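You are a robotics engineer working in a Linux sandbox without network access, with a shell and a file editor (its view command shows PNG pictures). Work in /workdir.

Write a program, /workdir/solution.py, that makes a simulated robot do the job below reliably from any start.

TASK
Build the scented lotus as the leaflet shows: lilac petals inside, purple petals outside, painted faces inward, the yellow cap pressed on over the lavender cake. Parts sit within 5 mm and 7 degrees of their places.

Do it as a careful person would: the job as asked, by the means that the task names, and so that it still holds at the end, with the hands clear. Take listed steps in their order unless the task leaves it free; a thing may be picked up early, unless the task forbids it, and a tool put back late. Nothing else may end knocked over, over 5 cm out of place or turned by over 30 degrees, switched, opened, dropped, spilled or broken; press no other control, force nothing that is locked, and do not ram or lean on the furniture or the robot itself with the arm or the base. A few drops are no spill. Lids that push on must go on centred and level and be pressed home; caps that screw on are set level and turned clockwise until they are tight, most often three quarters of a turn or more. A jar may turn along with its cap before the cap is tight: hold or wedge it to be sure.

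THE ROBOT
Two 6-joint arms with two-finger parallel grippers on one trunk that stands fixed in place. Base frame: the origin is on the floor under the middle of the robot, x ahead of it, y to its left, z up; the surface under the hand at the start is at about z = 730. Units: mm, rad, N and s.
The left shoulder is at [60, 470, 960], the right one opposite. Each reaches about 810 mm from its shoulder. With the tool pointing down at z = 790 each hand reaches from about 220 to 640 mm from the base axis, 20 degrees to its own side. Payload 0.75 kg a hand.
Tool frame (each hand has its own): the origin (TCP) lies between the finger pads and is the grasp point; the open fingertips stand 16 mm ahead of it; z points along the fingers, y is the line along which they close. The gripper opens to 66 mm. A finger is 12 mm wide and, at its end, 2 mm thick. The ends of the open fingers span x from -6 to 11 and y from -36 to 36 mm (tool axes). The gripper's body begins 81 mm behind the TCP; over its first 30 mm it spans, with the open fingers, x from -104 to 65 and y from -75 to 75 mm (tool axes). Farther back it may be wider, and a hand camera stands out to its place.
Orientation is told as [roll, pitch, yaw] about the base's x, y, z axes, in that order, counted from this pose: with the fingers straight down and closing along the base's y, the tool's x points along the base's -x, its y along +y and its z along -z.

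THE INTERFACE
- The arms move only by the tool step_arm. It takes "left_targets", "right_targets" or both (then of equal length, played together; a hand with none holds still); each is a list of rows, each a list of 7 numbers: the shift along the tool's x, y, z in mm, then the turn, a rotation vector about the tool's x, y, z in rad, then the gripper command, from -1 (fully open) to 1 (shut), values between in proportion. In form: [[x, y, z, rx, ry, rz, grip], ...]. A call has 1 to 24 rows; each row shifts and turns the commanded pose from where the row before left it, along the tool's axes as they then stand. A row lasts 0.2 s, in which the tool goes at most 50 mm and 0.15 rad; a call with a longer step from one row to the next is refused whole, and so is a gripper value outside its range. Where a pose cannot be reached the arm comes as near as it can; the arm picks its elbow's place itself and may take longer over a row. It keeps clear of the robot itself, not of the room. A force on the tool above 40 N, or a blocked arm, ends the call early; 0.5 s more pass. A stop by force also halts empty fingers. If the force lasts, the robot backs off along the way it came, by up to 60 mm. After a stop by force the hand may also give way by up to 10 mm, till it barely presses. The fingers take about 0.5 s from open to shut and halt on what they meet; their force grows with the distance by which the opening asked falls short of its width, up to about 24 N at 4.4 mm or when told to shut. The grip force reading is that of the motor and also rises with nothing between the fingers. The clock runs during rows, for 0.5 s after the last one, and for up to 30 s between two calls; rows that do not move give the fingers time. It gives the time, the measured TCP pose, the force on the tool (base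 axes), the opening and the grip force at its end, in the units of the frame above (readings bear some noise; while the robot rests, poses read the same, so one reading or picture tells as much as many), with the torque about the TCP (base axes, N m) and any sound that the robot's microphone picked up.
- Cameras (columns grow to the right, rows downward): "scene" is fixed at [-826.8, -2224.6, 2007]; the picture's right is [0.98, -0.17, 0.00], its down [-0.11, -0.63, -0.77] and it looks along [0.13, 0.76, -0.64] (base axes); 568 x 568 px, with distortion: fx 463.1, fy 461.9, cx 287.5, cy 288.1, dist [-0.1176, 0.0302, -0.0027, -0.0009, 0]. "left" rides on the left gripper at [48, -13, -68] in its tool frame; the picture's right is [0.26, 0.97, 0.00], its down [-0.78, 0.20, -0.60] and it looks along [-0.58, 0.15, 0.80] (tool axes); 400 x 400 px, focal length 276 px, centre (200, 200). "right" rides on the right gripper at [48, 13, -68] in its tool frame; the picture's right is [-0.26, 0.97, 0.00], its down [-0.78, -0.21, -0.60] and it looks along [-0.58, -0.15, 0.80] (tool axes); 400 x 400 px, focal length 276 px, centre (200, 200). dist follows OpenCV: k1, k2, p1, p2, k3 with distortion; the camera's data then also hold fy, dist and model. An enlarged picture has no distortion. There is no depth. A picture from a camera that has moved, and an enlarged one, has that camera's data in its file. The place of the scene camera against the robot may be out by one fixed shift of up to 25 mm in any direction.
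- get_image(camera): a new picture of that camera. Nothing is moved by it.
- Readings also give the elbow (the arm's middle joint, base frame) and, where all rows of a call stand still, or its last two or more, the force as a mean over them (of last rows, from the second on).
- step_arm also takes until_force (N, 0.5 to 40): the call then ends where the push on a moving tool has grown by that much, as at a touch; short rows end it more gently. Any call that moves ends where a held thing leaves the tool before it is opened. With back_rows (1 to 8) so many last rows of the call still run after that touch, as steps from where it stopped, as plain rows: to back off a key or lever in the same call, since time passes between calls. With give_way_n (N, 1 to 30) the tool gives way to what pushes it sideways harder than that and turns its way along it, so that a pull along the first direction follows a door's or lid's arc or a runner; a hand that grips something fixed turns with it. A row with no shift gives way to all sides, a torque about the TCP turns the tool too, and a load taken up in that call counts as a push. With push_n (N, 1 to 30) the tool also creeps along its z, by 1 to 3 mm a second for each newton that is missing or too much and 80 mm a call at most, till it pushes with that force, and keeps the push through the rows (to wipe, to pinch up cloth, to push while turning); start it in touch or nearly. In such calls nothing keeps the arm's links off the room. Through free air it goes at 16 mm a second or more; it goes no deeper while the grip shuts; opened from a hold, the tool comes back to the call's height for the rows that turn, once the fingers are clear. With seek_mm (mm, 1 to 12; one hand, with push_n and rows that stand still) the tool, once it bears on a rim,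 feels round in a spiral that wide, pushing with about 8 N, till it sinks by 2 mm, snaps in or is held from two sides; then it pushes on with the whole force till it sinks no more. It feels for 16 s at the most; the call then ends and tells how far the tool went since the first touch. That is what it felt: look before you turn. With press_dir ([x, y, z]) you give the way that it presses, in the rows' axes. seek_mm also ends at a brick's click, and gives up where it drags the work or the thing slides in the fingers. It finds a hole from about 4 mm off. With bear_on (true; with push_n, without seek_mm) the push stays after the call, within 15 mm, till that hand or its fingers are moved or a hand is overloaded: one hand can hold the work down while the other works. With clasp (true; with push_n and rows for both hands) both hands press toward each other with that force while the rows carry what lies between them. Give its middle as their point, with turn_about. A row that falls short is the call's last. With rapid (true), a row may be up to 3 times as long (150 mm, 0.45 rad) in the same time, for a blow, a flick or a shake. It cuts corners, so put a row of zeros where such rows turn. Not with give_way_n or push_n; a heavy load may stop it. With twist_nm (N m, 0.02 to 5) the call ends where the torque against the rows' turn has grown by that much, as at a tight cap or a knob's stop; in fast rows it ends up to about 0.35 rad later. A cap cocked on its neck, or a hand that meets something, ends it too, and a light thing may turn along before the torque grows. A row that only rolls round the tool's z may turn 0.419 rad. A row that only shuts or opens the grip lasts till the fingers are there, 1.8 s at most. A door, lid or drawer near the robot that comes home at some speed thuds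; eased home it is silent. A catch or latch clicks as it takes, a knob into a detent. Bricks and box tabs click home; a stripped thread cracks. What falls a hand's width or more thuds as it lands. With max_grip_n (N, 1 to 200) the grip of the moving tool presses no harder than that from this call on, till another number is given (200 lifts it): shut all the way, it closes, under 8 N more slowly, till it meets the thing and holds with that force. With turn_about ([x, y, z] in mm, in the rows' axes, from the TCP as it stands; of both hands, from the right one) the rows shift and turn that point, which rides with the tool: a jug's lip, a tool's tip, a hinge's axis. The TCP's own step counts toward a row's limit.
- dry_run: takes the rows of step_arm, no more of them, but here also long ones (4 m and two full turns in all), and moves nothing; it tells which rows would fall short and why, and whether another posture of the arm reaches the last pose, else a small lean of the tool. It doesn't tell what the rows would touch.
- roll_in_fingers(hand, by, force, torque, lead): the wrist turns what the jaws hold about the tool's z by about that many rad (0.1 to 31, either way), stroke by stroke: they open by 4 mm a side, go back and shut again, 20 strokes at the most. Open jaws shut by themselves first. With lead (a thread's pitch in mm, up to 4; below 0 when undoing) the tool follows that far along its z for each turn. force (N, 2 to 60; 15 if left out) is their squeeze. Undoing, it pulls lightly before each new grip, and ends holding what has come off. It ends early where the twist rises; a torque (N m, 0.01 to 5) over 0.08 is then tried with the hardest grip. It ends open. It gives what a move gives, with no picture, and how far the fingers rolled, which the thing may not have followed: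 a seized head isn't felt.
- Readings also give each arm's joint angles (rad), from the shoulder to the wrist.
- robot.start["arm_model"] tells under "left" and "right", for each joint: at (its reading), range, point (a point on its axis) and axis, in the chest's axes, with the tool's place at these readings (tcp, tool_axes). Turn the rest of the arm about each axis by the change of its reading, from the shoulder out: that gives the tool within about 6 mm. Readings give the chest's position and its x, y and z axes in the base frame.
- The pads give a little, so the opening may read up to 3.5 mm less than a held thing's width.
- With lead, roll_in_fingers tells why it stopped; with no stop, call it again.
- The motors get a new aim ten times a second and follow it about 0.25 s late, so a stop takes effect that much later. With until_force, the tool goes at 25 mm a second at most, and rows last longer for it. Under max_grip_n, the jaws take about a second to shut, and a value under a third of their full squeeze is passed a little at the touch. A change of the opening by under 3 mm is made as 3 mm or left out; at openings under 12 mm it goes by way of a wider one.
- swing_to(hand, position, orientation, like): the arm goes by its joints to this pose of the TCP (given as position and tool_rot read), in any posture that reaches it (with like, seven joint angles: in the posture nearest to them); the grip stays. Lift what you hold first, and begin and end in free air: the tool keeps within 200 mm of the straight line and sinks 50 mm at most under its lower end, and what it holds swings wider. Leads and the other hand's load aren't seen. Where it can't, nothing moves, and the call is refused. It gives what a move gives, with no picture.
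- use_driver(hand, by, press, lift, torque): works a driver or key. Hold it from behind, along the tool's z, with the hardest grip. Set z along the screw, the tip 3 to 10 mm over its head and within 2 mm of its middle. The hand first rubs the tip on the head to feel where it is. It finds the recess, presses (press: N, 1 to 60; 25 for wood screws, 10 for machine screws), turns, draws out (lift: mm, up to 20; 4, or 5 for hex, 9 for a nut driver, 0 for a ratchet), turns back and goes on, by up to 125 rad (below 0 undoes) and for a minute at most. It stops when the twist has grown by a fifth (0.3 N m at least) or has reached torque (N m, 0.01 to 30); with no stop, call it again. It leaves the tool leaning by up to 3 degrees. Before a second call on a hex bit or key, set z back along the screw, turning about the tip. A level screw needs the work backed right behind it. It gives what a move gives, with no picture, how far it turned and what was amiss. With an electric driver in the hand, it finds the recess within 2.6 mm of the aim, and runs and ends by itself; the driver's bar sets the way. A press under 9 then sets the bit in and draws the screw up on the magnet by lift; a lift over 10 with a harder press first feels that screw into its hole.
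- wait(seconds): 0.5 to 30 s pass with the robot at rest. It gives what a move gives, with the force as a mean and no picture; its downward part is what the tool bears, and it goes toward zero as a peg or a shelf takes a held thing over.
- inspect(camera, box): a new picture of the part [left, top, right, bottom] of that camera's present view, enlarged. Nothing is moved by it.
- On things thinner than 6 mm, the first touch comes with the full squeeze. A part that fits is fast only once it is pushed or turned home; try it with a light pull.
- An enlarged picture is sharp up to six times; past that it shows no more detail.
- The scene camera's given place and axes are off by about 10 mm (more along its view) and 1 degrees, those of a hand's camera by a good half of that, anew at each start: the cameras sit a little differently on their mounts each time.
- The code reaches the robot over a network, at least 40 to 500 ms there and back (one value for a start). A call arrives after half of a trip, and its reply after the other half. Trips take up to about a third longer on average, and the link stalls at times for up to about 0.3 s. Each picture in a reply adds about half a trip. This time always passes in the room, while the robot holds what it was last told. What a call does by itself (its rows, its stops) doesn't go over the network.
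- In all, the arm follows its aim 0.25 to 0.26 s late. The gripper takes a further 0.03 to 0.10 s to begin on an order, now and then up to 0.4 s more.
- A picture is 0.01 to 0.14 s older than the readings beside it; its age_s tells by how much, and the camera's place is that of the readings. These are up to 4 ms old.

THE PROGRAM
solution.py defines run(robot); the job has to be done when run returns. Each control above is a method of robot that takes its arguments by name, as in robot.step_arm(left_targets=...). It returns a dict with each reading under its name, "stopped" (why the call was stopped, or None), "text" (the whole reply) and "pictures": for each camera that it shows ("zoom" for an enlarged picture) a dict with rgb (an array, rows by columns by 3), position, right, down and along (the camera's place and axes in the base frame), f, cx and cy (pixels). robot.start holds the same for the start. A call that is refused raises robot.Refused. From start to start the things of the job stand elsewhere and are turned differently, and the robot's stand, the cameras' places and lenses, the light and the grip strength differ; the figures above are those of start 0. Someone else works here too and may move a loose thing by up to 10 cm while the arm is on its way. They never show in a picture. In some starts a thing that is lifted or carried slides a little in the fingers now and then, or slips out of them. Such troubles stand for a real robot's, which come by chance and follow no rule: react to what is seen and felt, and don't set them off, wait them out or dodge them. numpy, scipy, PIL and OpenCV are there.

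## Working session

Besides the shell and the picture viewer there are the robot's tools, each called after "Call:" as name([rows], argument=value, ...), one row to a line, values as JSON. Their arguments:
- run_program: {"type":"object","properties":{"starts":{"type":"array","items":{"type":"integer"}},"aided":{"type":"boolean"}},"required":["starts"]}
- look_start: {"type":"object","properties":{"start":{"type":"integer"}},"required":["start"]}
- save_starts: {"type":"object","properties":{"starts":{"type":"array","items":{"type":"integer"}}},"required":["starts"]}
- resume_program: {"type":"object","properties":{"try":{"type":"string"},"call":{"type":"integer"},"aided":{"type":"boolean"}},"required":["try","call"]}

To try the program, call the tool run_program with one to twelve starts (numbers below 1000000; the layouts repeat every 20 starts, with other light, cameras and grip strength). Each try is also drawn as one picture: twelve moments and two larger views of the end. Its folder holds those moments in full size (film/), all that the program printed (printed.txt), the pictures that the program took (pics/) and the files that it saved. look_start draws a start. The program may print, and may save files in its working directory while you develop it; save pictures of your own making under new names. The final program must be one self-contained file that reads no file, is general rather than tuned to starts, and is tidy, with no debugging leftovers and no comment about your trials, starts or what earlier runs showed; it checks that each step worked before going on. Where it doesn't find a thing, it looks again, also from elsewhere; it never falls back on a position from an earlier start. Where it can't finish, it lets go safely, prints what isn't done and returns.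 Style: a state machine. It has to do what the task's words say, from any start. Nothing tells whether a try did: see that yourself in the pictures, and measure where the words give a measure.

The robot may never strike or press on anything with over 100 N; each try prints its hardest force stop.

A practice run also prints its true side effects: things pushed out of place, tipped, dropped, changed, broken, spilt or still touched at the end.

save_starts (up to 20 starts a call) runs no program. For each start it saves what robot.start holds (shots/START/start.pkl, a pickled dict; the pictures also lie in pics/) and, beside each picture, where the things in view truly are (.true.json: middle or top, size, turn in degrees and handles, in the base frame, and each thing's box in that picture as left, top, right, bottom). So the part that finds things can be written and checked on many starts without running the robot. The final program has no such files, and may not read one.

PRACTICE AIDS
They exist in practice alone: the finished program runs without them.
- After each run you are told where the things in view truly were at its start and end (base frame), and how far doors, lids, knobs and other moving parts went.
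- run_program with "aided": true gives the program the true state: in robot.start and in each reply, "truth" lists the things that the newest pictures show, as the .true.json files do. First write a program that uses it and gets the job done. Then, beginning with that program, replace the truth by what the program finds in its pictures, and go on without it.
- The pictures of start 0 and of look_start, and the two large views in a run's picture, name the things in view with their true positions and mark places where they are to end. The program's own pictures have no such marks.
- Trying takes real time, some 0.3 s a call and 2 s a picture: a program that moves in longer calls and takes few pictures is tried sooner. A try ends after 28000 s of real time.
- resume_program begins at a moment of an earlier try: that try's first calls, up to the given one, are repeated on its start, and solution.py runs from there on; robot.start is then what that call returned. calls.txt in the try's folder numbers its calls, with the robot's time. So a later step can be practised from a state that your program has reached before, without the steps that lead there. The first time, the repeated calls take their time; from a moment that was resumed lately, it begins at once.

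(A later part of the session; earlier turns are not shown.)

```bash
cd /workdir && cat src/c_parts.py src/d_rig.py
```

```text
# ------------------------------------------------- shapes of hand and parts

OUT, IN, UP, UNDER = (1, 0), (-1, 0), (0, 1), (0, -1)


def box_side(out, half, z):
    """The two ends of a rectangle's side that faces the given way."""
    return [np.r_[(out + k * np.cross(Z, out))[:2] * half, z] for k in (-1, 1)]


class Fingers:
    """The fingers at a given opening, in the tool frame."""

    def __init__(self, opening):
        self.opening = opening

    def corners(self, side, back):
        """The cross-section of one finger so far behind its tip."""
        return np.array([[x, side * (self.opening / 2 + y), 16 - back]
                         for x in (-1.52 - 0.35 * back, 8.37 + 0.19 * back) for y in (0.093 * back, 1.56 + 0.45 * back)])

    def edges(self, eye):
        rows = []
        for side in (1, -1):
            tip, root = self.corners(side, 0), self.corners(side, 34)
            rows += [segment(tip[3], root[3], 20, bright=side * Y + Z), segment(tip[0], root[0], 16, bright=-side * Y),
                     segment(tip[0], tip[2], 6, bright=Z), segment(tip[2], tip[3], 2, bright=Z, trim=0.4)]
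        return np.vstack(rows)

    def boxes(self, hand):
        """Boxes that enclose fingers, rail, body, bracket, camera and wrist: low and high corners."""
        y = MOUNT[hand][1, 3]
        boxes = [([-32, -75, -102], [25, 75, -76]), ([-40, -38, -175], [35, 38, -95]),
                 ([-111, -24, -140], [-35, 24, -90]), ([30, y - 15, -100], [66, y + 15, -56]),
                 ([-35, -42, -232], [35, 42, -175])]
        for side in (1, -1):
            for near, far in ((0, 4), (4, 9), (9, 15), (15, 22), (22, 32), (32, 45), (45, 60), (60, 92)):
                corners = np.vstack([self.corners(side, near), self.corners(side, min(far, 64))])
                bulge = 10 * X * (far > 50)
                boxes.append((np.r_[corners.min(0)[:2], 16 - far] - bulge / 2, corners.max(0) + bulge))
        return np.array(boxes, float)

    def covers(self, points, eye):
        boxes = [(low, high) for low, high in self.boxes("left") if low[0] < 0]
        return np.any([behind_box(points, eye, np.eye(4), low, high) for low, high in boxes], 0)


class Base:
    """The lotus base: origin in the middle of its underside, x towards an inner socket."""

    RADIUS, FLOOR, RING_TOP = 92.0, 24.7, 34.6
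    HALF_SOCKET = np.array([5.87, 14.89])

    def __init__(self):
        self.sockets = [turn(Z, rad(36 * k)) @ (shift(76.95, 0, 46.42) @ turn(Y, rad(32)) if k % 2 else
                                                shift(41.81, 0, 49.0) @ turn(Y, rad(12))) for k in range(10)]
        bevel, mouth = (0.7, 0.7), (-0.8, 0.6)
        self.all_edges = np.vstack([moved(s, self._socket_edges(s)) for s in self.sockets] + [
            circle(25.28, self.RING_TOP, UP, OUT, bright=IN), circle(23.27, self.RING_TOP, UP, mouth, bright=OUT),
            circle(21.29, self.RING_TOP - 2.14, mouth, mouth, bright=OUT), circle(25.54, self.FLOOR, OUT, UP, CREASE, OUT),
            circle(self.RADIUS, 4.5, OUT, OUT, count=140), circle(self.RADIUS, 19.34, OUT, bevel, count=140),
            circle(88.18, self.FLOOR, UP, bevel, count=140)])
        block = np.array([[x, y, z] for x in (-6, 6) for y in (-15, -5, 5, 15) for z in (0, -10, -20)])
        self.socket_points = [apply(s, block) for s in self.sockets]
        self.disc_points = np.vstack([circle(r, z, UP, UP, count=int(r * 0.6))[:, :3] for r, z in (
            (92, 8), (90, 22), (78, self.FLOOR), (66, self.FLOOR), (54, self.FLOOR), (24, self.RING_TOP))])

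    def _socket_edges(self, socket):
        def down_to_floor(point):
            return point - Z * (apply(socket, point)[2] - self.FLOOR) / socket[2, 2]

        rows = []
        for out in (X, -X, Y, -Y):
            along, count = np.cross(Z, out), 8 if out[0] else 3
            chamfer = 0.47 * Z - 0.88 * out
            wall = box_side(out, self.HALF_SOCKET, -4)
            feet = [down_to_floor(p) for p in wall]
            rows += [segment(*box_side(out, [5.52, 14.44], 0), count, (Z, out), bright=-out, trim=1.8),
                     segment(*box_side(out, [3.79, 12.81], 0), count, (Z, chamfer), bright=out),
                     segment(*box_side(out, [2.31, 11.25], -2.05), count, (chamfer, chamfer), SUNKEN, out),
                     segment(*feet, count, (out, socket[2, :3]), CREASE)]
            if out[0]:
                rows += [segment(wall[0], feet[0], 7, (out, -along)), segment(wall[1], feet[1], 7, (out, along))]
        return np.vstack(rows)

    def hides(self, points, eye, skip=0.3):
        half = self.HALF_SOCKET - 0.3
        return np.any([behind_box(points, eye, s, np.r_[-half, -45], np.r_[half, -0.3], skip) for s in self.sockets], 0)

    def covers(self, points, eye):
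        return self.hides(points, eye, 0.0) | behind_cylinder(points, eye, 25.3, 0, self.RING_TOP)

    def edges(self, eye):
        edges = facing(self.all_edges, eye)
        return edges[~self.hides(edges[:, :3], eye, np.where(edges[:, 15] == SUNKEN, 6.0, 0.3))]


class Petal:
    """A flat petal: origin at the end of its foot, z along it, the painted face towards -x."""

    FOOT, HALF_THICK = 24.0, 2.0

    def __init__(self, name, length, half_widths):
        self.name, self.length, self.middle = name, length, length / 2 * Z
        self.heights = np.r_[0, 1.2, np.linspace(self.FOOT, length, len(half_widths))]
        self.widths = np.r_[9.8, 11, half_widths]
        self.waist = self.heights[self.widths.argmax()]
        side = np.c_[0 * self.widths, self.widths, self.heights]
        ring = np.vstack([side, side[::-1] * [1, -1, 1], side[:1]])
        rows = []
        for a, b in zip(ring, ring[1:]):
            out, size = unit(np.cross(b - a, X)), np.linalg.norm(b - a)
            if size > 3:
                count = int(size / (1.2 if max(a[2], b[2]) <= self.FOOT else 3))
                rows += [segment(a + face, b + face, count, (unit(face), out), trim=0.3) for face in (2 * X, -2 * X)]
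        rows += [segment(p - 2 * X, p + 2 * X, 6, (Y * np.sign(p[1]), -Z), trim=0.5) for p in ring[[1, -3]]]
        self.all_edges = np.vstack(rows)
        self.points = np.array([[0, k * self.half_width(z), z] for z in np.linspace(0, length, 16) for k in (-1, -0.5, 0, 0.5, 1)])

    def half_width(self, z):
        return np.interp(z, self.heights, self.widths, -9, -9)

    def hides(self, points, eye, margin=0.0):
        way = eye - points
        across = np.where(np.abs(way[:, :1]) < 1e-6, 1e-6, way[:, :1])
        limits = np.clip((np.array([-1, 1]) * (self.HALF_THICK + margin) - points[:, :1]) / across, 0, 1)
        probes = points + np.linspace(limits[:, :1], limits[:, 1:], 9) * way
        return (np.abs(probes[..., 1]) < self.half_width(probes[..., 2]) + margin).any(0) & (np.ptp(limits, axis=1) > 0)

    def covers(self, points, eye):
        return self.hides(points, eye, 1.0)

    def edges(self, eye):
        sight = unit(eye - self.all_edges[:, :3])
        edges = self.all_edges[np.maximum((self.all_edges[:, 9:12] * sight).sum(1), (self.all_edges[:, 12:15] * sight).sum(1)) > 0.01]
        return edges[~self.hides(edges[:, :3], eye, -0.25)]


class Holder:
    """A block on the board with a slot for a petal's foot: origin on the board, the slot along y."""

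    HALF, TOP = np.array([8.3, 17.9]), 20.0
    SEAT = shift(0, 0, 4)

    def __init__(self):
        rows = []
        for out in (X, -X, Y, -Y):
            along, count = np.cross(Z, out), 12 if out[0] else 9
            top, feet, mouth = (box_side(out, *level) for level in ((self.HALF, self.TOP), (self.HALF, 0), ([3.7, 13.2], self.TOP)))
            rows += [segment(*top, count, (Z, out)), segment(*feet, count, (out, Z), CREASE), segment(*mouth, count, (Z, Z), bright=out)]
            if out[0]:
                rows += [segment(top[0], feet[0], 6, (out, -along)), segment(top[1], feet[1], 6, (out, along))]
        self.all_edges = np.vstack(rows)
        self.points = np.array([[x, y, z] for x in (-8, 8) for y in (-18, -6, 6, 18) for z in (8, self.TOP)])

    def covers(self, points, eye):
        return behind_box(points, eye, np.eye(4), np.r_[-self.HALF, 0], np.r_[self.HALF, self.TOP])

    def edges(self, eye):
        return facing(self.all_edges, eye)


class Stand:
    """A petal that leans by a given angle in its holder, in the holder's frame."""

    def __init__(self, petal, lean):
        self.petal, self.seat = petal, about(12 * Z, lean * Y) @ Holder.SEAT

    def edges(self, eye):
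        back = inverse(self.seat)
        block, leaf = HOLDER.edges(eye), moved(self.seat, self.petal.edges(apply(back, eye)))
        return np.vstack([block[~self.petal.covers(apply(back, block[:, :3]), apply(back, eye))], leaf[leaf[:, 2] > Holder.TOP]])


class Round:
    """A round part: origin in the middle of its underside. The wall is given as (radius, height)."""

    def __init__(self, name, wall, rims):
        self.name, self.rims = name, np.vstack(rims)
        wall = np.array(wall, float)
        self.radius, self.length = wall.max(0)
        self.middle = self.length / 2 * Z
        normals = unit(np.gradient(wall, axis=0))[:, ::-1] * [1, -1]
        out = circle(1, 0, NONE[:2], NONE[:2], count=48)[:, :3]
        self.skin = np.concatenate([m[:, :1, None] * out + m[:, 1:, None] * Z for m in (wall, normals)], 2)
        self.points = self.skin[np.linspace(0, len(wall) - 1, 3).astype(int), ::4, :3].reshape(-1, 3)

    def covers(self, points, eye):
        return behind_cylinder(points, eye, self.radius + 0.7, -0.7, self.length + 0.7)

    def edges(self, eye):
        front = (self.skin[..., 3:] * (eye - self.skin[..., :3])).sum(2, keepdims=True)
        field = np.concatenate([self.skin, front], 2)
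        contour = []
        for a, b in ((field, np.roll(field, 1, 1)), (field[1:], field[:-1])):
            crossing = a[..., 6] * b[..., 6] < 0
            a, b = a[crossing], b[crossing]
            contour.append(a + (b - a) * a[:, 6:] / (a[:, 6:] - b[:, 6:]))
        contour = np.vstack(contour)
        tangents = unit(np.cross(contour[:, 3:6], eye - contour[:, :3]))
        return np.vstack([facing(self.rims, eye), np.c_[contour[:, :3], tangents, np.zeros((len(contour), 10))]])


def straight_wall(radius, top):
    return [(radius, z) for z in np.arange(1, top, 1.5)] + [(radius, top)]


BASE, HOLDER = Base(), Holder()
CUP = Round("scent cup", straight_wall(21, 19.5) + [(19.2, 20.5), (19.2, 23), (19.2, 25.2), (17.5, 26)], [
    circle(16.1, 24.85, (-0.6, 0.8), IN, count=60), circle(17.05, 26, UP, UP, count=60), circle(19.1, 25.4, UP, OUT, count=60),
    circle(19.1, 20.4, OUT, OUT, bright=UP), circle(21, 19.55, OUT, OUT, bright=UP, count=60), circle(21, 1.5, OUT, UNDER, count=60)])
CAKE = Round("lavender cake", straight_wall(15, 28) + [(13.6, 30)], [
    circle(13.6, 30, UP, UP), circle(15, 28, OUT, OUT), circle(15, 1.8, OUT, OUT, count=60), circle(13.6, 0, UNDER, UNDER)])
CAP = Round("yellow cap", straight_wall(23.5, 17) + [(23.5 * np.cos(a) ** 1.1, 18 + 12 * np.sin(a) ** 1.1) for a in np.linspace(0, 1.45, 14)], [
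    circle(23.5, 0.5, OUT, UNDER, count=80), circle(20.5, 0, UNDER, UNDER, bright=OUT), circle(23.5, 18, OUT, OUT, bright=UP, count=60)])
LILAC = Petal("lilac petal", 134.0, [11, 13, 15.4, 17.5, 19.6, 20.4, 20.7, 19.9, 18.2, 15.5, 11.3, 6.8, 0.8])
PURPLE = Petal("purple petal", 164.0, [11, 15.6, 20, 23, 24.8, 26.1, 26.1, 24.9, 22.4, 18.8, 14, 8.5, 0.8])


# ------------------------------------------------------------- calibration

class Rig:
    """Estimates how the arms and cameras truly stand, from sightings of the fingers and the base.

    Per hand: six joint offsets, the sag of four joints under weight, and the camera's place on its mount."""

    SPREAD = np.r_[[0.03] * 6, [0.008] * 4, 5, 4, 6, [0.008] * 3]
    JOINT_NOISE = 0.0011

    def __init__(self, level):
        self.state = {hand: np.zeros(16) for hand in HANDS}
        self.level = self.first_level = level
        self.mounts = {}
        self.places = []
        self.sightings = []

    @staticmethod
    def _bends(hand, q):
        moment = hand_moment(hand, q)
        sag = np.diag([0, np.sin(q[1] + UPPER_BEND), np.sin(q[1] + q[2]), moment[3], moment[4], 0])
        return np.hstack([np.eye(6), sag[:, 1:5]])

    def true_joints(self, hand, q):
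        return q + self._bends(hand, q) @ self.state[hand][:10]

    def read_joints(self, hand, true):
        q = 2 * true - self.true_joints(hand, true)
        return q + true - self.true_joints(hand, q)

    def tool(self, hand, q):
        return forward(hand, self.true_joints(hand, q))

    def mount(self, hand):
        return nudge(MOUNT[hand], self.state[hand][10:])

    def base(self, index=-1):
        x, y, yaw = self.places[index]
        return shift(x, y, self.level) @ turn(Z, yaw)

    def add_mount(self, hand, mount, info):
        self.mounts[hand] = mount, info
        self.solve()

    def new_place(self, pose):
        self.places.append(np.r_[pose[:2, 3], heading(pose[:, 0])])

    def add_sighting(self, hand, q, base_in_camera, covariance):
        self.sightings.append((hand, q, len(self.places) - 1, base_in_camera, covariance))
        self.solve()

    def sighting_terms(self, hand, q, place, base_in_camera, covariance):
        """Misfit of one sighting, its change with the hand's 16 numbers, and its covariance."""
        true = self.true_joints(hand, q)
        tool = forward(hand, true)
        camera = tool @ self.mount(hand)
        seen = camera @ base_in_camera
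        by_joint = jacobian(hand, true, seen[:3, 3])
        R = tool[:3, :3]
        by_mount = np.block([[R, -skew(seen[:3, 3] - camera[:3, 3]) @ R], [np.zeros((3, 3)), R]])
        return (gap(self.base(place), seen), np.hstack([by_joint @ self._bends(hand, q), by_mount]),
                covariance + self.JOINT_NOISE ** 2 * by_joint @ by_joint.T)

    def solve(self):
        size = 33 + 3 * len(self.places)
        columns = {"left": np.arange(16), "right": np.arange(16, 32)}
        for _ in range(2):
            prior = np.r_[self.SPREAD, self.SPREAD, 2.0, [1e3] * (size - 33)] ** -2.0
            now = np.r_[self.state["left"], self.state["right"], self.level - self.first_level, np.zeros(size - 33)]
            info, push = np.diag(prior), -prior * now
            for hand, (mount, weight) in self.mounts.items():
                cells = columns[hand][10:]
                info[np.ix_(cells, cells)] += weight
                push[cells] += weight @ gap(self.mount(hand), mount)
            for sighting in self.sightings:
                misfit, rows, covariance = self.sighting_terms(*sighting)
                first = 33 + 3 * sighting[2]
                cells = np.r_[columns[sighting[0]], 32, first:first + 3]
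                rows = np.hstack([rows, -np.eye(6)[:, [2, 0, 1, 5]]])
                weight = np.linalg.inv(covariance)
                weight = weight / (1 + misfit @ weight @ misfit / 60 * (sighting is not self.sightings[-1]))
                info[np.ix_(cells, cells)] += rows.T @ weight @ rows
                push[cells] -= rows.T @ weight @ misfit
            step = np.linalg.solve(info, push)
            for hand in HANDS:
                self.state[hand] = self.state[hand] + step[columns[hand]]
            self.level += step[32]
            self.places = [place + step[33 + 3 * i:36 + 3 * i] for i, place in enumerate(self.places)]
```

```bash
cd /workdir && cat src/e_arm.py
```

```text
# ------------------------------------------------------------------ motion

PAD = np.array([3.5, 0, 13.0])


class Setback(Exception):
    """A step did not work; the state machine decides what to do about it."""


def box_distances(points, boxes):
    outside = np.maximum(np.maximum(boxes[:, 0] - points[:, None], points[:, None] - boxes[:, 1]), 0)
    return np.sqrt((outside ** 2).sum(2))


def box_corners(boxes):
    picks = np.array([[i, j, k] for i in (0, 1) for j in (0, 1) for k in (0, 1)])
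    return boxes[:, picks, np.arange(3)]


class Arm:
    """One arm, moved in calibrated coordinates, with its friction and droop led by the command."""

    def __init__(self, cell, hand):
        self.cell, self.hand = cell, hand
        self.command = self.q
        self.grip = -1.0
        self.trim = np.zeros((2, 6))
        self.strain = np.zeros(6)
        self.load = None
        self.tone = np.full(3, 130.0)

    @property
    def other(self):
        return self.cell.arms[HANDS[self.hand == "left"]]

    @property
    def q(self):
        return np.array(self.cell.reading[self.hand + "_joint angles"])[[0, 1, 3, 4, 5, 6]]

    @property
    def opening(self):
        return self.cell.reading[self.hand + "_grip_width"]

    @property
    def pose(self):
        return self.cell.rig.tool(self.hand, self.q)

    @property
    def camera(self):
        return self.pose @ self.cell.rig.mount(self.hand)

    @property
    def resting(self):
        """The posture in which the arm waits, high up and on its own side."""
        return self.joints_for(shift(270, -SIDE[self.hand] * 330, 1090 + 60 * (self.load is not None)) @ DOWN)

    @property
    def body(self):
        return Fingers(self.opening), self.pose

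    def joints_for(self, pose):
        true = backward(self.hand, pose)
        if true is None:
            return None
        q = self.cell.rig.read_joints(self.hand, true)
        return q if (q > JOINT_MIN).all() and (q < JOINT_MAX).all() else None

    def joints_near(self, pose, pivot):
        """Joint angles for the pose, leaned towards the shoulder about the pivot as little as the reach demands."""
        axis = unit(np.cross(Z, SHOULDER[self.hand] - pivot))
        for angle in rad(np.arange(0, 30, 0.25)):
            q = self.joints_for(about(pivot, axis * angle) @ pose)
            if q is not None and q[2] > 0.45 and (JOINT_MAX - q).min() > 0.01:
                return q
        return None

    def nearest(self, pose, pivot):
        q = self.joints_near(pose, pivot)
        if q is None:
            raise Setback(f"the {self.hand} arm cannot reach its goal")
        return self.cell.rig.tool(self.hand, q)

    # ----- room

    def outline(self, q):
        """Points on the hand, the forearm and what the hand holds."""
        tool, _, origins = chain(self.hand, self.cell.rig.true_joints(self.hand, q))
        corners = box_corners(Fingers(self.opening).boxes(self.hand))
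        points = np.vstack([corners.reshape(-1, 3), corners.mean(1)] + ([] if self.load is None else [self.load]))
        forearm = np.linspace(origins[2], origins[3], 8)[:, None] + 30 * np.vstack([np.eye(3), -np.eye(3)])
        return np.vstack([apply(tool, points), forearm.reshape(-1, 3)])

    def room(self, ignore=(), opening=None, alone=False):
        """A function that tells how much free room the arm has at given joint angles."""
        points = self.cell.obstacles(ignore)
        neighbour = self.other.outline(self.other.q)[:0 if alone else None]
        slack = np.r_[np.zeros(len(points)), np.full(len(neighbour), 25.0)]
        points = np.vstack([points, neighbour])
        boxes = Fingers(self.opening if opening is None else opening).boxes(self.hand)
        corners = box_corners(boxes).reshape(-1, 3)
        carried = np.zeros((0, 3)) if self.load is None else self.load
        floor = self.cell.rig.level + self.cell.unseen - 6 + np.r_[0.1 * np.maximum(-corners[:, 2], 0), np.zeros(len(carried))]

        def at(q):
            tool, _, origins = chain(self.hand, self.cell.rig.true_joints(self.hand, q))
            local, hull = apply(inverse(tool), points), apply(tool, np.vstack([corners, carried]))
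            near = np.linalg.norm(local + 60 * Z, axis=1) < 250
            gaps = [60.0, (hull[:, 2] - floor).min(), self.cell.wall - max(hull[:, 1].max(), origins[2:4, 1].max() + 35)]
            if near.any():
                gaps.append((box_distances(local[near], boxes).min(1) - slack[near]).min())
                if len(carried):
                    gaps.append((np.linalg.norm(local[near, None] - carried, axis=2).min(1) - slack[near]).min() - 4)
            link = origins[3] - origins[2]
            share = np.clip((points - origins[2]) @ link / (link @ link), 0, 1)
            gaps.append((np.linalg.norm(points - origins[2] - share[:, None] * link, axis=1) - slack).min(initial=99) - 35)
            return min(gaps)
        return at

    # ----- rows

    def _lead(self, q):
        """How far the command must lead each joint for it to move down (first row) or up."""
        lever, upper = hand_moment(self.hand, q), np.sin(q[1] + UPPER_BEND)
        down = np.array([-2.7, -26.5 - 27 * upper, -16, -6, -4.3, -3.5]) + lever * [0, -5, 2.4, -6, -7.2, 0]
        up = np.array([2.9, 2.5 - 9 * upper, -0.5, 6, 4.5, 4]) + lever * [0, -2.5, 4, -4, -4, 0]
        return np.array([down, up]) / 1000 + self.trim

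    def send(self, commands, **options):
        """Plays commanded joint angles, one a row."""
        steps = [q for a, b in zip([self.command, *commands], commands) for q in self.between(a, b, 47)]
        poses = [forward(self.hand, q) for q in [self.command, *steps]]
        rows = [[*map(float, gap(np.eye(4), inverse(a) @ b)), self.grip] for a, b in zip(poses, poses[1:])]
        for first in range(0, len(rows), 24):
            reply = self.cell.call("step_arm", **{self.hand + "_targets": rows[first:first + 24]}, **options)
            if reply["stopped"] or any("out of reach" in key for key in reply):
                self.anchor()
                raise Setback(f"the {self.hand} arm was stopped: {reply['stopped'] or 'out of reach'}")
        self.command = commands[-1]

    def anchor(self):
        """Makes the commanded pose known by setting it to where the arm stands."""
        self.command, self.strain = self.q + self._lead(self.q).mean(0), np.zeros(6)
        pose = forward(self.hand, self.command)
        angles = Rotation.from_matrix((pose @ DOWN)[:3, :3]).as_euler("xyz")
        self.cell.call("swing_to", hand=self.hand, position=pose[:3, 3].tolist(), orientation=angles.tolist(),
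                       like=np.insert(self.command, 2, 0).tolist())

    def follow(self, path, learn=False, force=NONE, point=NONE):
        """Moves through these joint angles, and ends with a point that rides with the tool pushing with a force."""
        path = [self.q, *path]
        strain = jacobian(self.hand, path[-1], apply(forward(self.hand, path[-1]), point))[:3].T @ force / STIFFNESS
        lead, sense, commands = self.command - self.strain - path[0], np.zeros(6), []
        for i, (a, b) in enumerate(zip(path, path[1:])):
            ahead = path[min(i + 4, len(path) - 1)] - path[max(0, min(i, len(path) - 5))]
            sense = np.where(np.abs(ahead) > 0.0007, np.sign(ahead), sense)
            down, up = self._lead(b)
            lead = np.where(sense > 0, up, np.where(sense < 0, down, np.clip(lead, down, up)))
            commands += [a + lead, b + lead][i > 0:]
        commands = commands + np.linspace(self.strain, strain, len(commands) + 1)[1:]
        self.strain = strain
        self.send([*commands, commands[-1]])
        if learn:
            self.trim += 0.15 * np.array([sense < 0, sense > 0]) * np.clip(path[-1] - self.q, -0.01, 0.01)

    def between(self, a, b, step=36.0):
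        """Joint angles from a to b, so close that the tool goes at most one step from each to the next."""
        poses = [forward(self.hand, q) for q in np.linspace(a, b, 7)]
        moves = np.array([gap(p, q) for p, q in zip(poses, poses[1:])])
        count = int(6 * max(np.linalg.norm(moves[:, :3], axis=1).max(), 330 * np.linalg.norm(moves[:, 3:], axis=1).max()) / step) + 1
        return list(np.linspace(a, b, count + 1)[1:])

    def line(self, start, goal, step, pivot=None):
        """Joint angles along a straight line between two tool poses; None if part of it is out of reach.

        With a pivot (tool axes) the tool may lean about that point where the line runs out of reach."""
        move = gap(start, goal)
        count = int(max(np.linalg.norm(move[:3]), 250 * np.linalg.norm(move[3:])) / step) + 1
        poses = [nudge(start, move * k / count) for k in range(1, count + 1)]
        path = [self.joints_for(p) if pivot is None else self.joints_near(p, apply(p, pivot)) for p in poses]
        return None if any(q is None for q in path) else path

    def slide(self, goal, step=12.0, pivot=None):
        path = self.line(self.pose, goal, step, pivot)
        if path is None:
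            raise Setback(f"the {self.hand} arm cannot reach along its line")
        self.follow(path)

    def settle(self, goal, point=(0, 0, 0), tolerance=(1.0, 1.0, 1.5), tries=4):
        """Nudges the tool until a point that rides with it is where the goal puts it (tolerance in tool axes)."""
        target = self.joints_for(goal)
        if target is None:
            raise Setback(f"the {self.hand} arm cannot reach its goal")
        for _ in range(tries):
            error = inverse(goal) @ self.pose
            if (np.abs(apply(error, np.array(point)) - point) < tolerance).all() and np.abs(target - self.q).max() < 0.014:
                return
            move = np.where(np.abs(target - self.q) > 0.0012, target - self.q, 0)
            self.follow(self.between(self.q, self.q + move / 2, 8) + self.between(self.q + move / 2, self.q + move, 8), True)

    def route(self, goal):
        """A path to the goal that keeps clear of everything known, rising on the way if it must."""
        room, start = self.room(), self.q
        ends = [(self.cell.rig.tool(self.hand, q), q, room(q) - 2) for q in (start, goal)]

        def clear(q, ample):
            tool = self.cell.rig.tool(self.hand, q)
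            return room(q) >= min(ample, *(free + 0.1 * np.linalg.norm(gap(tool, pose) * [1, 1, 1, 150, 150, 150]) for pose, _, free in ends))

        def raised(pose, q):
            straight = [self.joints_near(p, p[:3, 3]) for p in (lifted(pose, 70), pose @ shift(0, 0, -70), lifted(pose, 150))]
            folded = [np.clip(q + np.array([0, -1, -0.2, 0, 1.2, 0]) * a, JOINT_MIN, JOINT_MAX) for a in (0.3, 0.6)]
            return [[]] + [[v] for v in straight + folded if v is not None] + [[v, folded[1]] for v in straight[:2] if v is not None]

        detour = [np.r_[self.resting[:5], q[5]] for q in (start, goal)]
        options = [[start, *a, *via, *b[::-1], goal] for a, via, b in product(raised(*ends[0][:2]), ([], detour), raised(*ends[1][:2]))]
        options.sort(key=lambda stops: np.abs(np.diff(stops, axis=0)).dot([3, 3, 2, 1, 1, 0.3]).sum())
        checked = {}
        for ample, stops in product((22, 11), options):
            for a, b in zip(stops, stops[1:]):
                key = ample, a.tobytes(), b.tobytes()
                if key not in checked:
                    checked[key] = all(clear(q, ample) for q in self.between(a, b, 16))
                if not checked[key]:
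                    break
            else:
                return [q for a, b in zip(stops, stops[1:]) for q in self.between(a, b)]
        return None

    def go(self, goal):
        path = None if goal is None else self.route(goal)
        if path is None:
            raise Setback(f"the {self.hand} arm finds no free way")
        self.play(path)

    def play(self, path):
        """Follows a route, starting and ending gently."""
        steps, goal = [self.q, *path], path[-1]
        self.follow([0.6 * steps[0] + 0.4 * steps[1], *path[:-1], 0.5 * (steps[-2] + goal), 0.15 * steps[-2] + 0.85 * goal, goal])

    def lay_down(self):
        """Lowers what the hand holds to the board and lets go of it."""
        drop = apply(self.pose, self.load)[:, 2].min() - self.cell.rig.level
        room, path = self.room(), self.line(self.pose, lifted(self.pose, -drop), 6, PAD) or []
        path = list(takewhile(lambda q: room(q) > 0, path))
        if path:
            self.follow(path)
        self.set_opening(min(self.opening + 12, 66))
        self.load = None
        self.slide(self.pose @ shift(0, 0, -70), 10, PAD)

    def set_opening(self, width, **options):
        self.grip = float(np.clip(1 - width / 33.0, -1, 1))
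        self.send([self.command] * 3, **options)

    def shut(self, force):
        self.grip = 1.0
        self.send([self.command] * (4 if force > 100 else 9), max_grip_n=force)

    def relax(self):
        """Takes the push off the joints, leaving the tool where it is."""
        start, self.strain = self.command, np.zeros(6)
        self.send(list(np.linspace(start, self.q + self._lead(self.q).mean(0), 4)[1:]))

    # ----- looking

    def view_joints(self, target, azimuth, elevation, distance, room, pixel=(200, 115)):
        """The easiest free posture in which the camera sees the target from the given side."""
        sight = -direction(azimuth, elevation)
        mount = self.cell.rig.mount(self.hand)
        aimed = rotation(swing(mount[:3, :3] @ unit(np.array([pixel[0] - 200, pixel[1] - 200, 276.0])), sight))
        options = []
        for roll in np.arange(0, 2 * np.pi, 0.2):
            R = rotation(sight * roll) @ aimed
            q = self.joints_for(frame(R, target - sight * distance - R @ mount[:3, 3]))
            if q is not None and q[2] > 0.5 and q[4] > 0.35:
                options.append((0.5 * abs(q[3]) + 0.25 * np.abs(q - self.q).sum() + 2 * R[2, 2], q))
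        return next((q for _, q in sorted(options, key=lambda o: o[0]) if room(q) > 25), None)

    def taking_in(self, pose, point):
        """The tool pose, shifted as far as it takes for the camera to have the point well inside its picture."""
        for aside in range(0, 49, 6):
            shifted = self.nearest(pose @ shift(aside, 0, 0), apply(pose, PAD + aside * X))
            local = apply(inverse(shifted @ self.cell.rig.mount(self.hand)), point)
            if local[1] / local[2] > -0.48:
                break
        return shifted

    def vantages(self, points, hidden, elevations, distances, normal=None):
        """Sides (azimuth, elevation, distance) from which the points, or a face with this normal, show best."""
        def blindness(side):
            way = direction(*side[:2])
            return hidden(points, middle + side[2] * way).mean() + (0 if normal is None else (1 - abs(way @ normal)) ** 1.5)

        middle = points.mean(0)
        towards = heading(SHOULDER[self.hand] - middle)
        sides = [(towards + rad(a), rad(e), d) for d in distances for e in elevations for a in (0, 35, -35, 70, -70, 105, -105, 140, -140)]
        return sorted(sides, key=lambda side: round(8 * blindness(side)))

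    def face(self, target, sides):
        """Goes to the first of the sides that can be had and tells the direction from the target to the camera."""
        room = self.room()
        for side in sides:
            q = self.view_joints(target, *side, room)
            if q is not None and self.route(q) is not None:
                self.go(q)
                return direction(*side[:2])
        return None

    def view(self, picture, q=None, opening=None):
        tool = self.cell.rig.tool(self.hand, self.q if q is None else q)
        view = View(picture, tool @ self.cell.rig.mount(self.hand), self.tone)
        fingers = Fingers(self.opening if opening is None else opening)
        for side in (1, -1):
            view.cover(apply(tool, np.vstack([fingers.corners(side, 0), fingers.corners(side, 62)])), int(1 + view.f / 140))
        return view

    def look(self):
        return self.view(self.cell.robot.get_image(camera=self.hand)["pictures"][self.hand])

    def zoom(self, points, margin=12):
        """An enlarged view of the points."""
        local = apply(inverse(self.camera), points)
        pixels = np.clip(local[:, :2] / np.maximum(local[:, 2:], 1) * 276 + 200, 0, 400)
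        size = int(np.clip(np.ptp(pixels, axis=0).max() + 2 * margin, 67, 400))
        corner = np.clip((pixels.min(0) + pixels.max(0) - size) / 2, 0, 400 - size).astype(int)
        box = [*corner.tolist(), *(corner + size).tolist()]
        return self.view(self.cell.robot.inspect(camera=self.hand, box=box)["pictures"]["zoom"])
```

```bash
cd /workdir && cat src/f_cell.py src/g_find.py src/i_sense.py
```

```text
# -------------------------------------------------------- the robot's world

TABLE = 730.0
ORDER = [CUP, CAKE, CAP] + [LILAC] * 5 + [PURPLE] * 5


class Part:
    """A part of the kit. Once found it has a place (a standing petal also a holder) or, on the base, a seat.

    It is fitted when it has been seen to sit home in a seat that is meant for it."""

    def __init__(self, model):
        self.model, self.fitted = model, False
        self.place = self.holder = self.seat = None


class Cell:
    """The link to the robot, the calibration and what is known of the things."""

    def __init__(self, robot):
        self.robot, self.reading = robot, robot.start
        self.rig = Rig(TABLE + 9)
        self.base, self.base_lost = None, False
        self.parts = [Part(model) for model in ORDER]
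        self.holders = []
        self.leaflet, self.wall = np.zeros((0, 3)), 620.0
        self.unseen = 165.0
        self.arms = {hand: Arm(self, hand) for hand in HANDS}

    def call(self, control, **arguments):
        try:
            self.reading = getattr(self.robot, control)(**arguments)
        except self.robot.Refused as refusal:
            raise Setback(f"{control} was refused: {refusal}")
        return self.reading

    def lay_out(self, middle):
        """Places the leaflet behind, and the wall beside, the middle of the work."""
        self.leaflet = middle + np.array([[160 + 0.36 * z, y, z] for y in range(-300, 301, 20) for z in range(0, 261, 20)])
        self.wall = middle[1] + 590

    def pose(self, part):
        return part.place if part.seat is None else self.base @ part.seat

    def standing(self, ignore=()):
        """The model and pose of each part that is found and not in a hand."""
        return [(part.model, self.pose(part)) for part in self.parts if part not in ignore and self.pose(part) is not None]

    def built(self):
        return [part for part in self.parts if part.fitted]

    def riders(self):
        return [part for part in self.parts if part.seat is not None]

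    def loose(self, model):
        return [part for part in self.parts if part.model is model and not part.fitted and self.pose(part) is not None]

    def missing(self):
        return [part for part in self.parts if self.pose(part) is None]

    def is_taken(self, seat, parts):
        return any(np.linalg.norm((part.seat - seat)[:3, 3]) < 25 for part in parts if isinstance(part.model, Petal))

    def add_petal(self, model, pose):
        """Notes a petal seen standing in a holder, unless it is known already or none of its kind is missing."""
        distances = [np.linalg.norm((pose - holder)[:2, 3]) for holder in self.holders]
        index = int(np.argmin(distances)) if min(distances, default=99) < 30 else len(self.holders)
        part = next((part for part in self.missing() if part.model is model), None)
        if part is not None and index not in [other.holder for other in self.parts]:
            part.place, part.holder = pose, index
            self.holders[index:index + 1] = [level_pose(pose, self.rig.level)]

    def obstacles(self, ignore=()):
        """Points on everything known. Parts, sockets (by number) and the 'disc' can be left out."""
        groups = [self.leaflet] + [apply(pose, model.points) for model, pose in self.standing(ignore)]
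        groups += [apply(pose, HOLDER.points) for pose in self.holders]
        if self.base is not None:
            pieces = [("disc", BASE.disc_points), *enumerate(BASE.socket_points)]
            groups += [apply(self.base, points) for name, points in pieces if name not in ignore]
        return np.vstack(groups)

    def screen(self, ignore=(), extra=()):
        """A function that tells which points the parts (and extra bodies) hide from an eye."""
        bodies = [(model, inverse(pose)) for model, pose in [*self.standing(ignore), *extra]]

        def hidden(points, eye):
            covered = np.zeros(len(points), bool)
            for model, back in bodies:
                covered |= model.covers(apply(back, points), apply(back, eye))
            return covered
        return hidden


def calibrate_mount(arm, picture):
    """Finds the camera's true place on the hand from the fingers in its picture."""
    view, fingers = View(picture, MOUNT[arm.hand]), Fingers(arm.opening)
    edges = fingers.edges(None)
    _, _, normals, side = image_normals(view, edges)
    outward = 3 * normals * side[:, None]
    shifts = np.mgrid[-18:19, -12:13, -18:19:2].reshape(3, -1).T
    pixels = view.project(edges[None, ::2, :3] + shifts[:, None])
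    shade = cv2.GaussianBlur(np.log(view.channels[..., 0] + 15), (0, 0), 1.0)
    score = np.clip(sample(shade, pixels + outward[::2]) - sample(shade, pixels - outward[::2]), -0.3, 0.5).mean(1)
    fit = Fit([view], fingers, shift(*shifts[score.argmax()]), [6] * 3 + [0.008] * 3, [1, 0.7, 0.5, 0.3, 0.2])
    if fit.match < 0.6:
        return False
    mount = inverse(fit.pose) @ MOUNT[arm.hand]
    carry = np.block([[np.eye(3), skew(mount[:3, 3])], [np.zeros((3, 3)), np.eye(3)]])
    covariance = np.linalg.inv(fit.info + 1e-6 * np.eye(6)) + np.diag([0.15] * 3 + [0.002] * 3) ** 2
    arm.cell.rig.add_mount(arm.hand, mount, carry.T @ np.linalg.inv(covariance) @ carry)
    return True


def greenness(view):
    r, g, b = np.moveaxis(cv2.GaussianBlur(view.rgb, (0, 0), 1.2), 2, 0) + 4
    return np.clip((g / np.maximum(r, b) - 1.08) / 0.12, 0, 1)


def spot_base(views, level):
    """The middle of a green disc of the base's size, and how well it shows."""
    grid = np.mgrid[100:900:5, -500:500:5].transpose(1, 2, 0)
    points = np.dstack([grid, np.full(grid.shape[:2], level + BASE.FLOOR)])
    votes = sum(view.shows(points) * (2 * sample(greenness(view), view.project(points)) - 1) for view in views)
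    radius = 5 * np.hypot(*np.mgrid[-25:26, -25:26])
    kernel = np.where(radius < BASE.RADIUS, 1.0, -0.5 * (radius < 125)) / (radius < BASE.RADIUS).sum()
    score = cv2.filter2D(np.clip(votes, -1, 1), -1, kernel, borderType=cv2.BORDER_CONSTANT)
    score -= cv2.filter2D(np.clip(votes, -1, 0), -1, np.minimum(kernel, 0), borderType=cv2.BORDER_CONSTANT) * 0.7
    best = np.unravel_index(score.argmax(), score.shape)
    return np.r_[grid[best], level], score[best]


def base_outline(pose):
    return apply(pose, np.vstack([circle(BASE.RADIUS, z, (0, 0), (0, 0), count=12)[:, :3] for z in (0, 45)]))


def about_eye(view, pose, slide, swing):
    """Covariance of a thing's seeming pose when the camera's own place and aim are unsure."""
    carry = np.block([[np.eye(3), -skew(pose[:3, 3] - view.eye)], [np.zeros((3, 3)), np.eye(3)]])
    return carry @ np.diag([slide ** 2] * 3 + [swing ** 2] * 3) @ carry.T


def search_base(view, level, hidden=None):
    """The base's pose in one picture, with nothing known beforehand."""
    centre, score = spot_base([view], level)
    if score < 0.35:
        return None
    spread = about_eye(view, shift(*centre), 15, 0.05) + np.diag([0, 0, 0, 0, 0, 0.01])
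    fits = [Fit([view], BASE, shift(*centre) @ turn(Z, rad(a)), spread, [7, 5, 4, 3, 2, 1.5, 1], hidden) for a in range(0, 72, 12)]
    return max(fits, key=lambda fit: fit.match)


def calibrate_on_base(arm, view):
    """Finds the base in the view, measures it on an enlarged picture and hands that to the calibration."""
    rig, fit = arm.cell.rig, None
    if any(sighting[0] == arm.hand for sighting in rig.sightings):
        fit = Fit([view], BASE, rig.base(), about_eye(view, rig.base(), 10, 0.04), [6, 5, 4, 3, 2, 1.5, 1])
    if fit is None or fit.match < 0.55:
        fit = search_base(view, rig.level)
    if fit is None or fit.match < 0.5:
        return False
    pose = same_way(fit.pose, rig.base()) if rig.places else fit.pose
    close = arm.zoom(base_outline(pose))
    fit = Fit([close], BASE, pose, about_eye(close, pose, 10, 0.04), [1.5, 1, 0.7, 0.5, 0.35])
    log("calib", arm.hand, fit.match, fit.pose[:3, 3])
    if fit.match < 0.5:
        return False
    if not rig.places:
        rig.new_place(fit.pose)
    covariance = np.linalg.inv(fit.info + 1e-6 * np.eye(6)) + np.diag([0.2] * 3 + [0.0015] * 3) ** 2
    rig.add_sighting(arm.hand, arm.q, inverse(close.pose) @ fit.pose, covariance)
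    return True


# ----------------------------------------------------------- finding parts

def ramp(value, low, high):
    return np.clip((value - low) / (high - low), 0, 1)


def board_tone(views, base):
    """The colour in which a camera shows the grey board round the base."""
    ring = apply(base, np.vstack([circle(r, 0, UP, UP, count=40)[:, :3] for r in (125, 140)]))
    return np.median(np.vstack([sample(view.rgb, view.project(ring))[view.shows(ring)] for view in views]), 0)


def tints(view):
    """Per pixel: brightness of the weaker of green and blue, and red and blue against green."""
    r, g, b = np.moveaxis((cv2.GaussianBlur(view.rgb, (0, 0), 0.6) + 3) / (view.tone + 3).astype(np.float32), 2, 0)
    return np.minimum(g, b), np.log(r / g), np.log(b / g)


def colour_mask(view, model):
    """How much each pixel looks like the part, from 0 to 1. Both kinds of petal share one mask."""
    white, red, blue = tints(view)
    if model is CUP:
        neutral = ramp(-np.abs(red - 0.04), -0.22, -0.14) * ramp(-np.abs(blue + 0.08), -0.28, -0.18) * ramp(white, 0.3, 0.4) * view.free
        relief = cv2.morphologyEx(np.log(white), cv2.MORPH_GRADIENT, np.ones((3, 3))) * cv2.erode(neutral, np.ones((5, 5)))
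        relief *= ramp(cv2.dilate(white, np.ones((5, 5))), 0.7, 0.95)
        return ramp(cv2.GaussianBlur(ramp(relief, 0.12, 0.3), (0, 0), view.f / 80), 0.06, 0.25) * neutral
    if model is CAP:
        return ramp(-blue, 0.7, 0.95) * ramp(red, -0.1, 0.05) * ramp(-red, -0.5, -0.35)
    if model is CAKE:
        return ramp(blue, 0.12, 0.28) * ramp(blue - red, 0.03, 0.13)
    petal = ramp(blue, 0.0, 0.15) * ramp(red, 0.12, 0.25) * ramp(red - blue, -0.14, -0.04)
    return cv2.morphologyEx(petal, cv2.MORPH_CLOSE, np.ones((5, 5)))


def peaks(spots, scores, least, apart, most):
    """Indices of the best spots that lie well apart."""
    chosen, scores = [], scores.copy()
    while len(chosen) < most and scores.max(initial=least) > least:
        chosen.append(scores.argmax())
        scores[np.linalg.norm(spots - spots[chosen[-1]], axis=1) < apart] = least
    return chosen


def floor_grid(centre, half, step=3.0):
    xs, ys = (np.arange(-h, h + 1, step) for h in half)
    return centre + np.stack(np.broadcast_arrays(xs[:, None], ys, 0.0), 2)


def round_candidates(views, model, grid, heights=(15,)):
    """Points over the grid at which the pictures show a patch of the part's colour and size: (score, point), best first."""
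    ring = np.array([direction(a)[:2] for a in np.arange(12) * np.pi / 6])
    middles = np.vstack([grid + height * Z for height in heights])
    total, seen = np.zeros(middles.shape[:2]), np.zeros(middles.shape[:2])
    for view in views:
        mask, score, shown = colour_mask(view, model), np.zeros(total.shape), view.shows(middles)
        size = view.f / np.maximum(apply(inverse(view.pose), middles[shown])[:, None, 2:], 1) * ring
        inner, outer = (sample(mask, view.project(middles[shown])[:, None] + r * size) for r in (0.6 * model.radius, 1.2 * model.radius + 9))
        score[shown] = np.sort(inner - outer, 1)[:, 2:8].mean(1)
        total += 0.3 * score + 0.7 * cv2.dilate(score, np.ones((5, 5))) * shown
        seen += shown
    spots, scores = middles.reshape(-1, 3), (total / (seen + 0.6)).ravel()
    best = peaks(spots, scores, 0.25, 45, 4)
    near = [(np.linalg.norm(spots - spots[i], axis=1) < 25) & (scores > scores[i] - 0.04) for i in best]
    return [(scores[i], spots[plateau].mean(0)) for i, plateau in zip(best, near)]


def mask_share(views, masks, points):
    """For each row of points the share that falls on the masks, over all pictures that show them."""
    total, seen = np.zeros(len(points)), np.zeros(len(points))
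    for view, mask in zip(views, masks):
        shown = view.shows(points)
        total += (sample(mask, view.project(points)) * shown).sum(1)
        seen += shown.sum(1)
    return total / (seen + 0.2 * points.shape[1])


def petal_candidates(views, grid):
    """Upright petals whose outline fits the patches of petal colour: (model, pose, score)."""
    masks = [colour_mask(view, LILAC) for view in views]
    depths = [mask * ramp(tints(view)[1], 0.5, 0.7) for view, mask in zip(views, masks)]
    spots = grid.reshape(-1, 3) + Holder.SEAT[:3, 3]
    spine = np.linspace(35, 115, 6)[:, None] * Z
    spots = spots[mask_share(views, masks, spots[:, None] + spine) > 0.4]
    purple = mask_share(views, depths, spots[:, None] + spine) > 0.2
    yaws, found = rad(np.arange(0, 180, 20)), []
    for model, own in ((LILAC, spots[~purple]), (PURPLE, spots[purple])):
        heights = np.linspace(30, model.length - 12, 8)
        inside = np.array([[0, k * model.half_width(z), z] for z in heights for k in (-0.75, 0, 0.75)])
        outside = np.array([[0, k * (model.half_width(z) + 7), z] for z in heights for k in (-1, 1)] +
                           [[0, y, z] for y in (-8, 0, 8) for z in (2, model.length + 12)])
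        inner, outer = (np.array([mask_share(views, masks, own[:, None] + apply(turn(Z, yaw), p)) for yaw in yaws])
                        for p in (inside, outside))
        scores = inner - 0.8 * outer
        found += [(model, shift(*own[i]) @ turn(Z, yaws[scores[:, i].argmax()]), scores[:, i].max())
                  for i in peaks(own, scores.max(0), 0.3, 35, 8)]
    return found


# ------------------------------------------------------------------ seeing

def spread_about(pivot, pose, axes, sizes):
    """Covariance of a pose that may shift along, and turn about, the given axes through a pivot."""
    carry = np.block([[axes, -skew(pose[:3, 3] - pivot) @ axes], [np.zeros((3, 3)), axes]])
    return carry @ np.diag(np.square(sizes)) @ carry.T


def level_pose(pose, level):
    return shift(pose[0, 3], pose[1, 3], level) @ turn(Z, heading(pose[:, 0]))


def base_spread(view, pose, loose):
    return about_eye(view, pose, 2.5, 0.008) + np.diag([loose ** 2, loose ** 2, 0, 0, 0, (loose / 80) ** 2])


def same_way(pose, before):
    """Of the five poses in which the base looks the same, the one turned least from the one before."""
    return pose @ turn(Z, rad(72) * round(wrap(heading(before[:, 0]) - heading(pose[:, 0])) / rad(72)))


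def fit_base(cell, views, bodies=(), loose=5):
    """The fit of the base near its known pose; the parts and the given bodies may hide some of it."""
    hidden = cell.screen(extra=bodies)
    fit = Fit(views[:1], BASE, cell.base, base_spread(views[0], cell.base, loose), [loose, 0.7 * loose, 4, 3, 2, 1.5, 1], hidden, 1.5)
    fit = Fit(views, BASE, fit.pose, base_spread(views[0], fit.pose, 2), [1, 0.7, 0.5, 0.35], hidden, 1.5)
    log("base", fit.match, fit.count, gap(cell.base, fit.pose) * [1, 1, 1, 57, 57, 57])
    return fit


def sight_base(cell, views, bodies=(), loose=5):
    """The base's pose as this camera sees it; the cell's record of it is brought up to date."""
    fit = fit_base(cell, views, bodies, loose)
    cell.base_lost = fit.match < 0.5
    if cell.base_lost:
        raise Setback("the base is not where it was")
    cell.base = level_pose(fit.pose, cell.rig.level)
    return fit.pose


def evidence(fit):
    return (fit.match - 0.4) * np.sqrt(fit.count)


def sight_held(arm, views, model, held, hidden, edge_on=()):
    """The pose of the held part in the tool frame, or None if it does not show. Edge-on views only refine it."""
    tool, flat = arm.pose, isinstance(model, Petal)
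    sizes = [4, 0.6, 4, 0.04, 0.06, 0.02] if flat else [2, 0.4, 2.5, 0.02, 0.05, 0.02]

    def refine(pictures, guess, scales):
        return Fit(pictures, model, guess, spread_about(apply(tool, PAD), guess, tool[:3, :3], sizes), scales, hidden, 4)

    def attempt(across, along, twist):
        guess = tool @ shift(across, 0, along) @ about(PAD, twist * Y) @ held
        return refine(views, refine(views[:1], guess, [3, 2, 1.5, 1, 0.7]).pose, [1, 0.7, 0.5, 0.3])

    best = attempt(0, 0, 0)
    move = gap(held, inverse(tool) @ best.pose)
    log("held", best.match, best.count, move * [1, 1, 1, 57, 57, 57])
    if best.match < 0.7 or np.linalg.norm(move[:3]) > 5 or np.linalg.norm(move[3:]) > 0.06:
        slips = product((0, -8, 8), (0, 10, -10, 20), (0, -0.15, 0.15, -0.35, 0.35)) if flat else \
            product((0, -5, 5), (0, 6), (0, -0.2, 0.2, -0.4, 0.4, -0.65, 0.65))
        best = max((attempt(*slip) for slip in slips), key=evidence)
        log("held again", best.match, best.count, gap(held, inverse(tool) @ best.pose) * [1, 1, 1, 57, 57, 57])
    final = refine([*views, *edge_on], best.pose, [0.7, 0.5, 0.3, 0.3])
    log("held final", final.match, final.count, gap(inverse(tool) @ best.pose, inverse(tool) @ final.pose) * [1, 1, 1, 57, 57, 57])
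    return inverse(tool) @ final.pose if best.match > 0.4 else None


def squared(model, pose):
    """A round part's pose, made plumb or level where it nearly is."""
    axis = pose[:3, 2]
    ideal = max((Z, -Z, unit(axis * [1, 1, 0])), key=lambda way: way @ axis)
    return about(apply(pose, model.middle), swing(axis, ideal)) @ pose if ideal @ axis > np.cos(rad(8)) else pose


def overlap(view, mask, model, pose):
    """How well a round part's outline and the patch of its colour agree, from 0 to 1."""
    body = np.zeros(mask.shape, np.float32)
    cv2.fillConvexPoly(body, cv2.convexHull(view.project(apply(pose, model.skin[..., :3].reshape(-1, 3))).round().astype(np.int32)), 1)
    return (body * mask * view.free).sum() / ((np.maximum(body, mask) * view.free).sum() + 1)


def sight_posture(cell, views, part, middle):
    """The fit of a round part that stands or lies in any way near a point."""
    model, hidden, fits = part.model, cell.screen([part]), []
    masks = [colour_mask(view, model) for view in views]
    rings = ((90, 1), (65, 6), (33, 9), (0, 12), (-40, 8), (-89, 1))
    for axis in (direction(2 * np.pi * k / count, rad(elevation)) for elevation, count in rings for k in range(count)):
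        guess = frame(rotation(swing(Z, axis)), middle - axis * model.length / 2)
        fit = Fit(views, model, guess, spread_about(middle, guess, np.eye(3), [6] * 3 + [0.15] * 3), [4, 3, 2, 1.5, 1, 0.7], hidden, 4)
        fit.shape = np.mean([overlap(view, mask, model, fit.pose) for view, mask in zip(views, masks)])
        fits.append(fit)
    fits.sort(key=lambda fit: -fit.match - fit.shape * (model is not CUP))
    log("posture", *[(f.match, f.shape, f.count, f.pose[:3, 2]) for f in fits[:6]])
    return fits[0]


def sight_loose(cell, views, part):
    """The fit of a loose round part near its known pose."""
    middle, tilt = apply(part.place, part.model.middle), 0.015 if part.place[2, 2] > 0.999 else 0.05
    spread = spread_about(middle, part.place, np.eye(3), [5, 5, 2.5, tilt, tilt, tilt])
    fit = Fit(views[:1], part.model, part.place, spread, [3, 2.5, 2, 1.5, 1, 0.7], cell.screen([part]), 3)
    return Fit(views, part.model, fit.pose, spread, [1, 0.7, 0.5], cell.screen([part]), 3)


def sight_stand(cell, views, part):
    """The best fit of a petal together with its holder, and the petal's seat in it."""
    holder, hidden = cell.holders[part.holder], cell.screen([part])
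    back = turn(Z, np.pi * (holder[:3, 0] @ part.place[:3, 0] < 0))
    options = [(Fit(views, stand, holder @ back @ shift(x, y, 0), [6, 6, 2, 0.012, 0.012, 0.08], [3, 2, 1.5, 1], hidden, 3), stand.seat)
               for stand in (Stand(part.model, lean) for lean in (-0.1, -0.05, 0, 0.05, 0.1))
               for x, y in product((0, -7, 7, -14, 14), (0, -9, 9))]
    return max(options, key=lambda option: evidence(option[0]))


def sight_seated(cell, views, part, base):
    """The best fit of a part at or above its seat, and its pose against the seat."""
    seat, hidden, fits = base @ part.seat, cell.screen([part], [(BASE, base)]), []
    for rise in np.arange(0, HANDLING[part.model].travel + 2, 4.0):
        guess = seat @ shift(0, 0, rise)
        spread = spread_about(apply(guess, 10 * Z), guess, seat[:3, :3], [0.7, 0.7, 3, 0.05, 0.05, 0.03])
        fit = Fit(views[:1], part.model, guess, spread, [3, 2, 1.5, 1], hidden, 3)
        fits.append(Fit(views, part.model, fit.pose, spread, [1, 0.7, 0.5], hidden, 3))
    best = max(fits, key=lambda fit: fit.match)
    log("seated", part.model.name, best.match, best.count, gap(np.eye(4), inverse(seat) @ best.pose) * [1, 1, 1, 57, 57, 57])
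    return best, inverse(seat) @ best.pose


def is_home(model, error, slack=1.0):
    """Whether a part that stands so against its seat sits home."""
    return np.hypot(*error[:2, 3]) < 3.5 * slack and error[2, 3] < (2 if model is CAP else 3.6) * slack and error[2, 2] > np.cos(rad(5.5) * slack)


def petal_agreement(cell, view, base):
    """How well the petals built in would cover petal colour in the picture if the base stood so, in coarse steps."""
    points = [apply(base @ part.seat, part.model.points) for part in cell.riders() if part.model not in SEATS]
    return round(6 * mask_share([view], [colour_mask(view, LILAC)], np.vstack(points)[None])[0]) if points else 0


def showing(views, model, pose):
    return [view for view in views if view.shows(apply(pose, model.points)).mean() > 0.6]


def find_petals(cell, views, grid):
    """Models and poses of the petals that stand in holders, the surest first."""
    found = []
    for model, pose, score in petal_candidates(views, grid):
        seen = showing(views, model, pose)
        fit = Fit(seen, model, pose, [8, 8, 2, 0.06, 0.06, 0.3], [5, 4, 3, 2, 1.5, 1], contrast=3)
        if fit.match > 0.48 and np.linalg.norm((fit.pose - cell.base)[:2, 3]) > BASE.RADIUS + 20:
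            painted = sum(mask_share([view], [colour_mask(view, model)], apply(fit.pose, model.points)[None])[0] *
                          unit(fit.pose[:3, 3] - view.eye) for view in seen)
            found.append((score + 2 * fit.match, model, fit.pose @ turn(Z, np.pi * (painted @ fit.pose[:3, 0] < 0))))
    found.sort(key=lambda f: -f[0])
    chosen = []
    for _, model, pose in found:
        if all(np.linalg.norm((pose - other)[:2, 3]) > 30 for _, other in chosen):
            chosen.append((model, pose))
    return chosen
```

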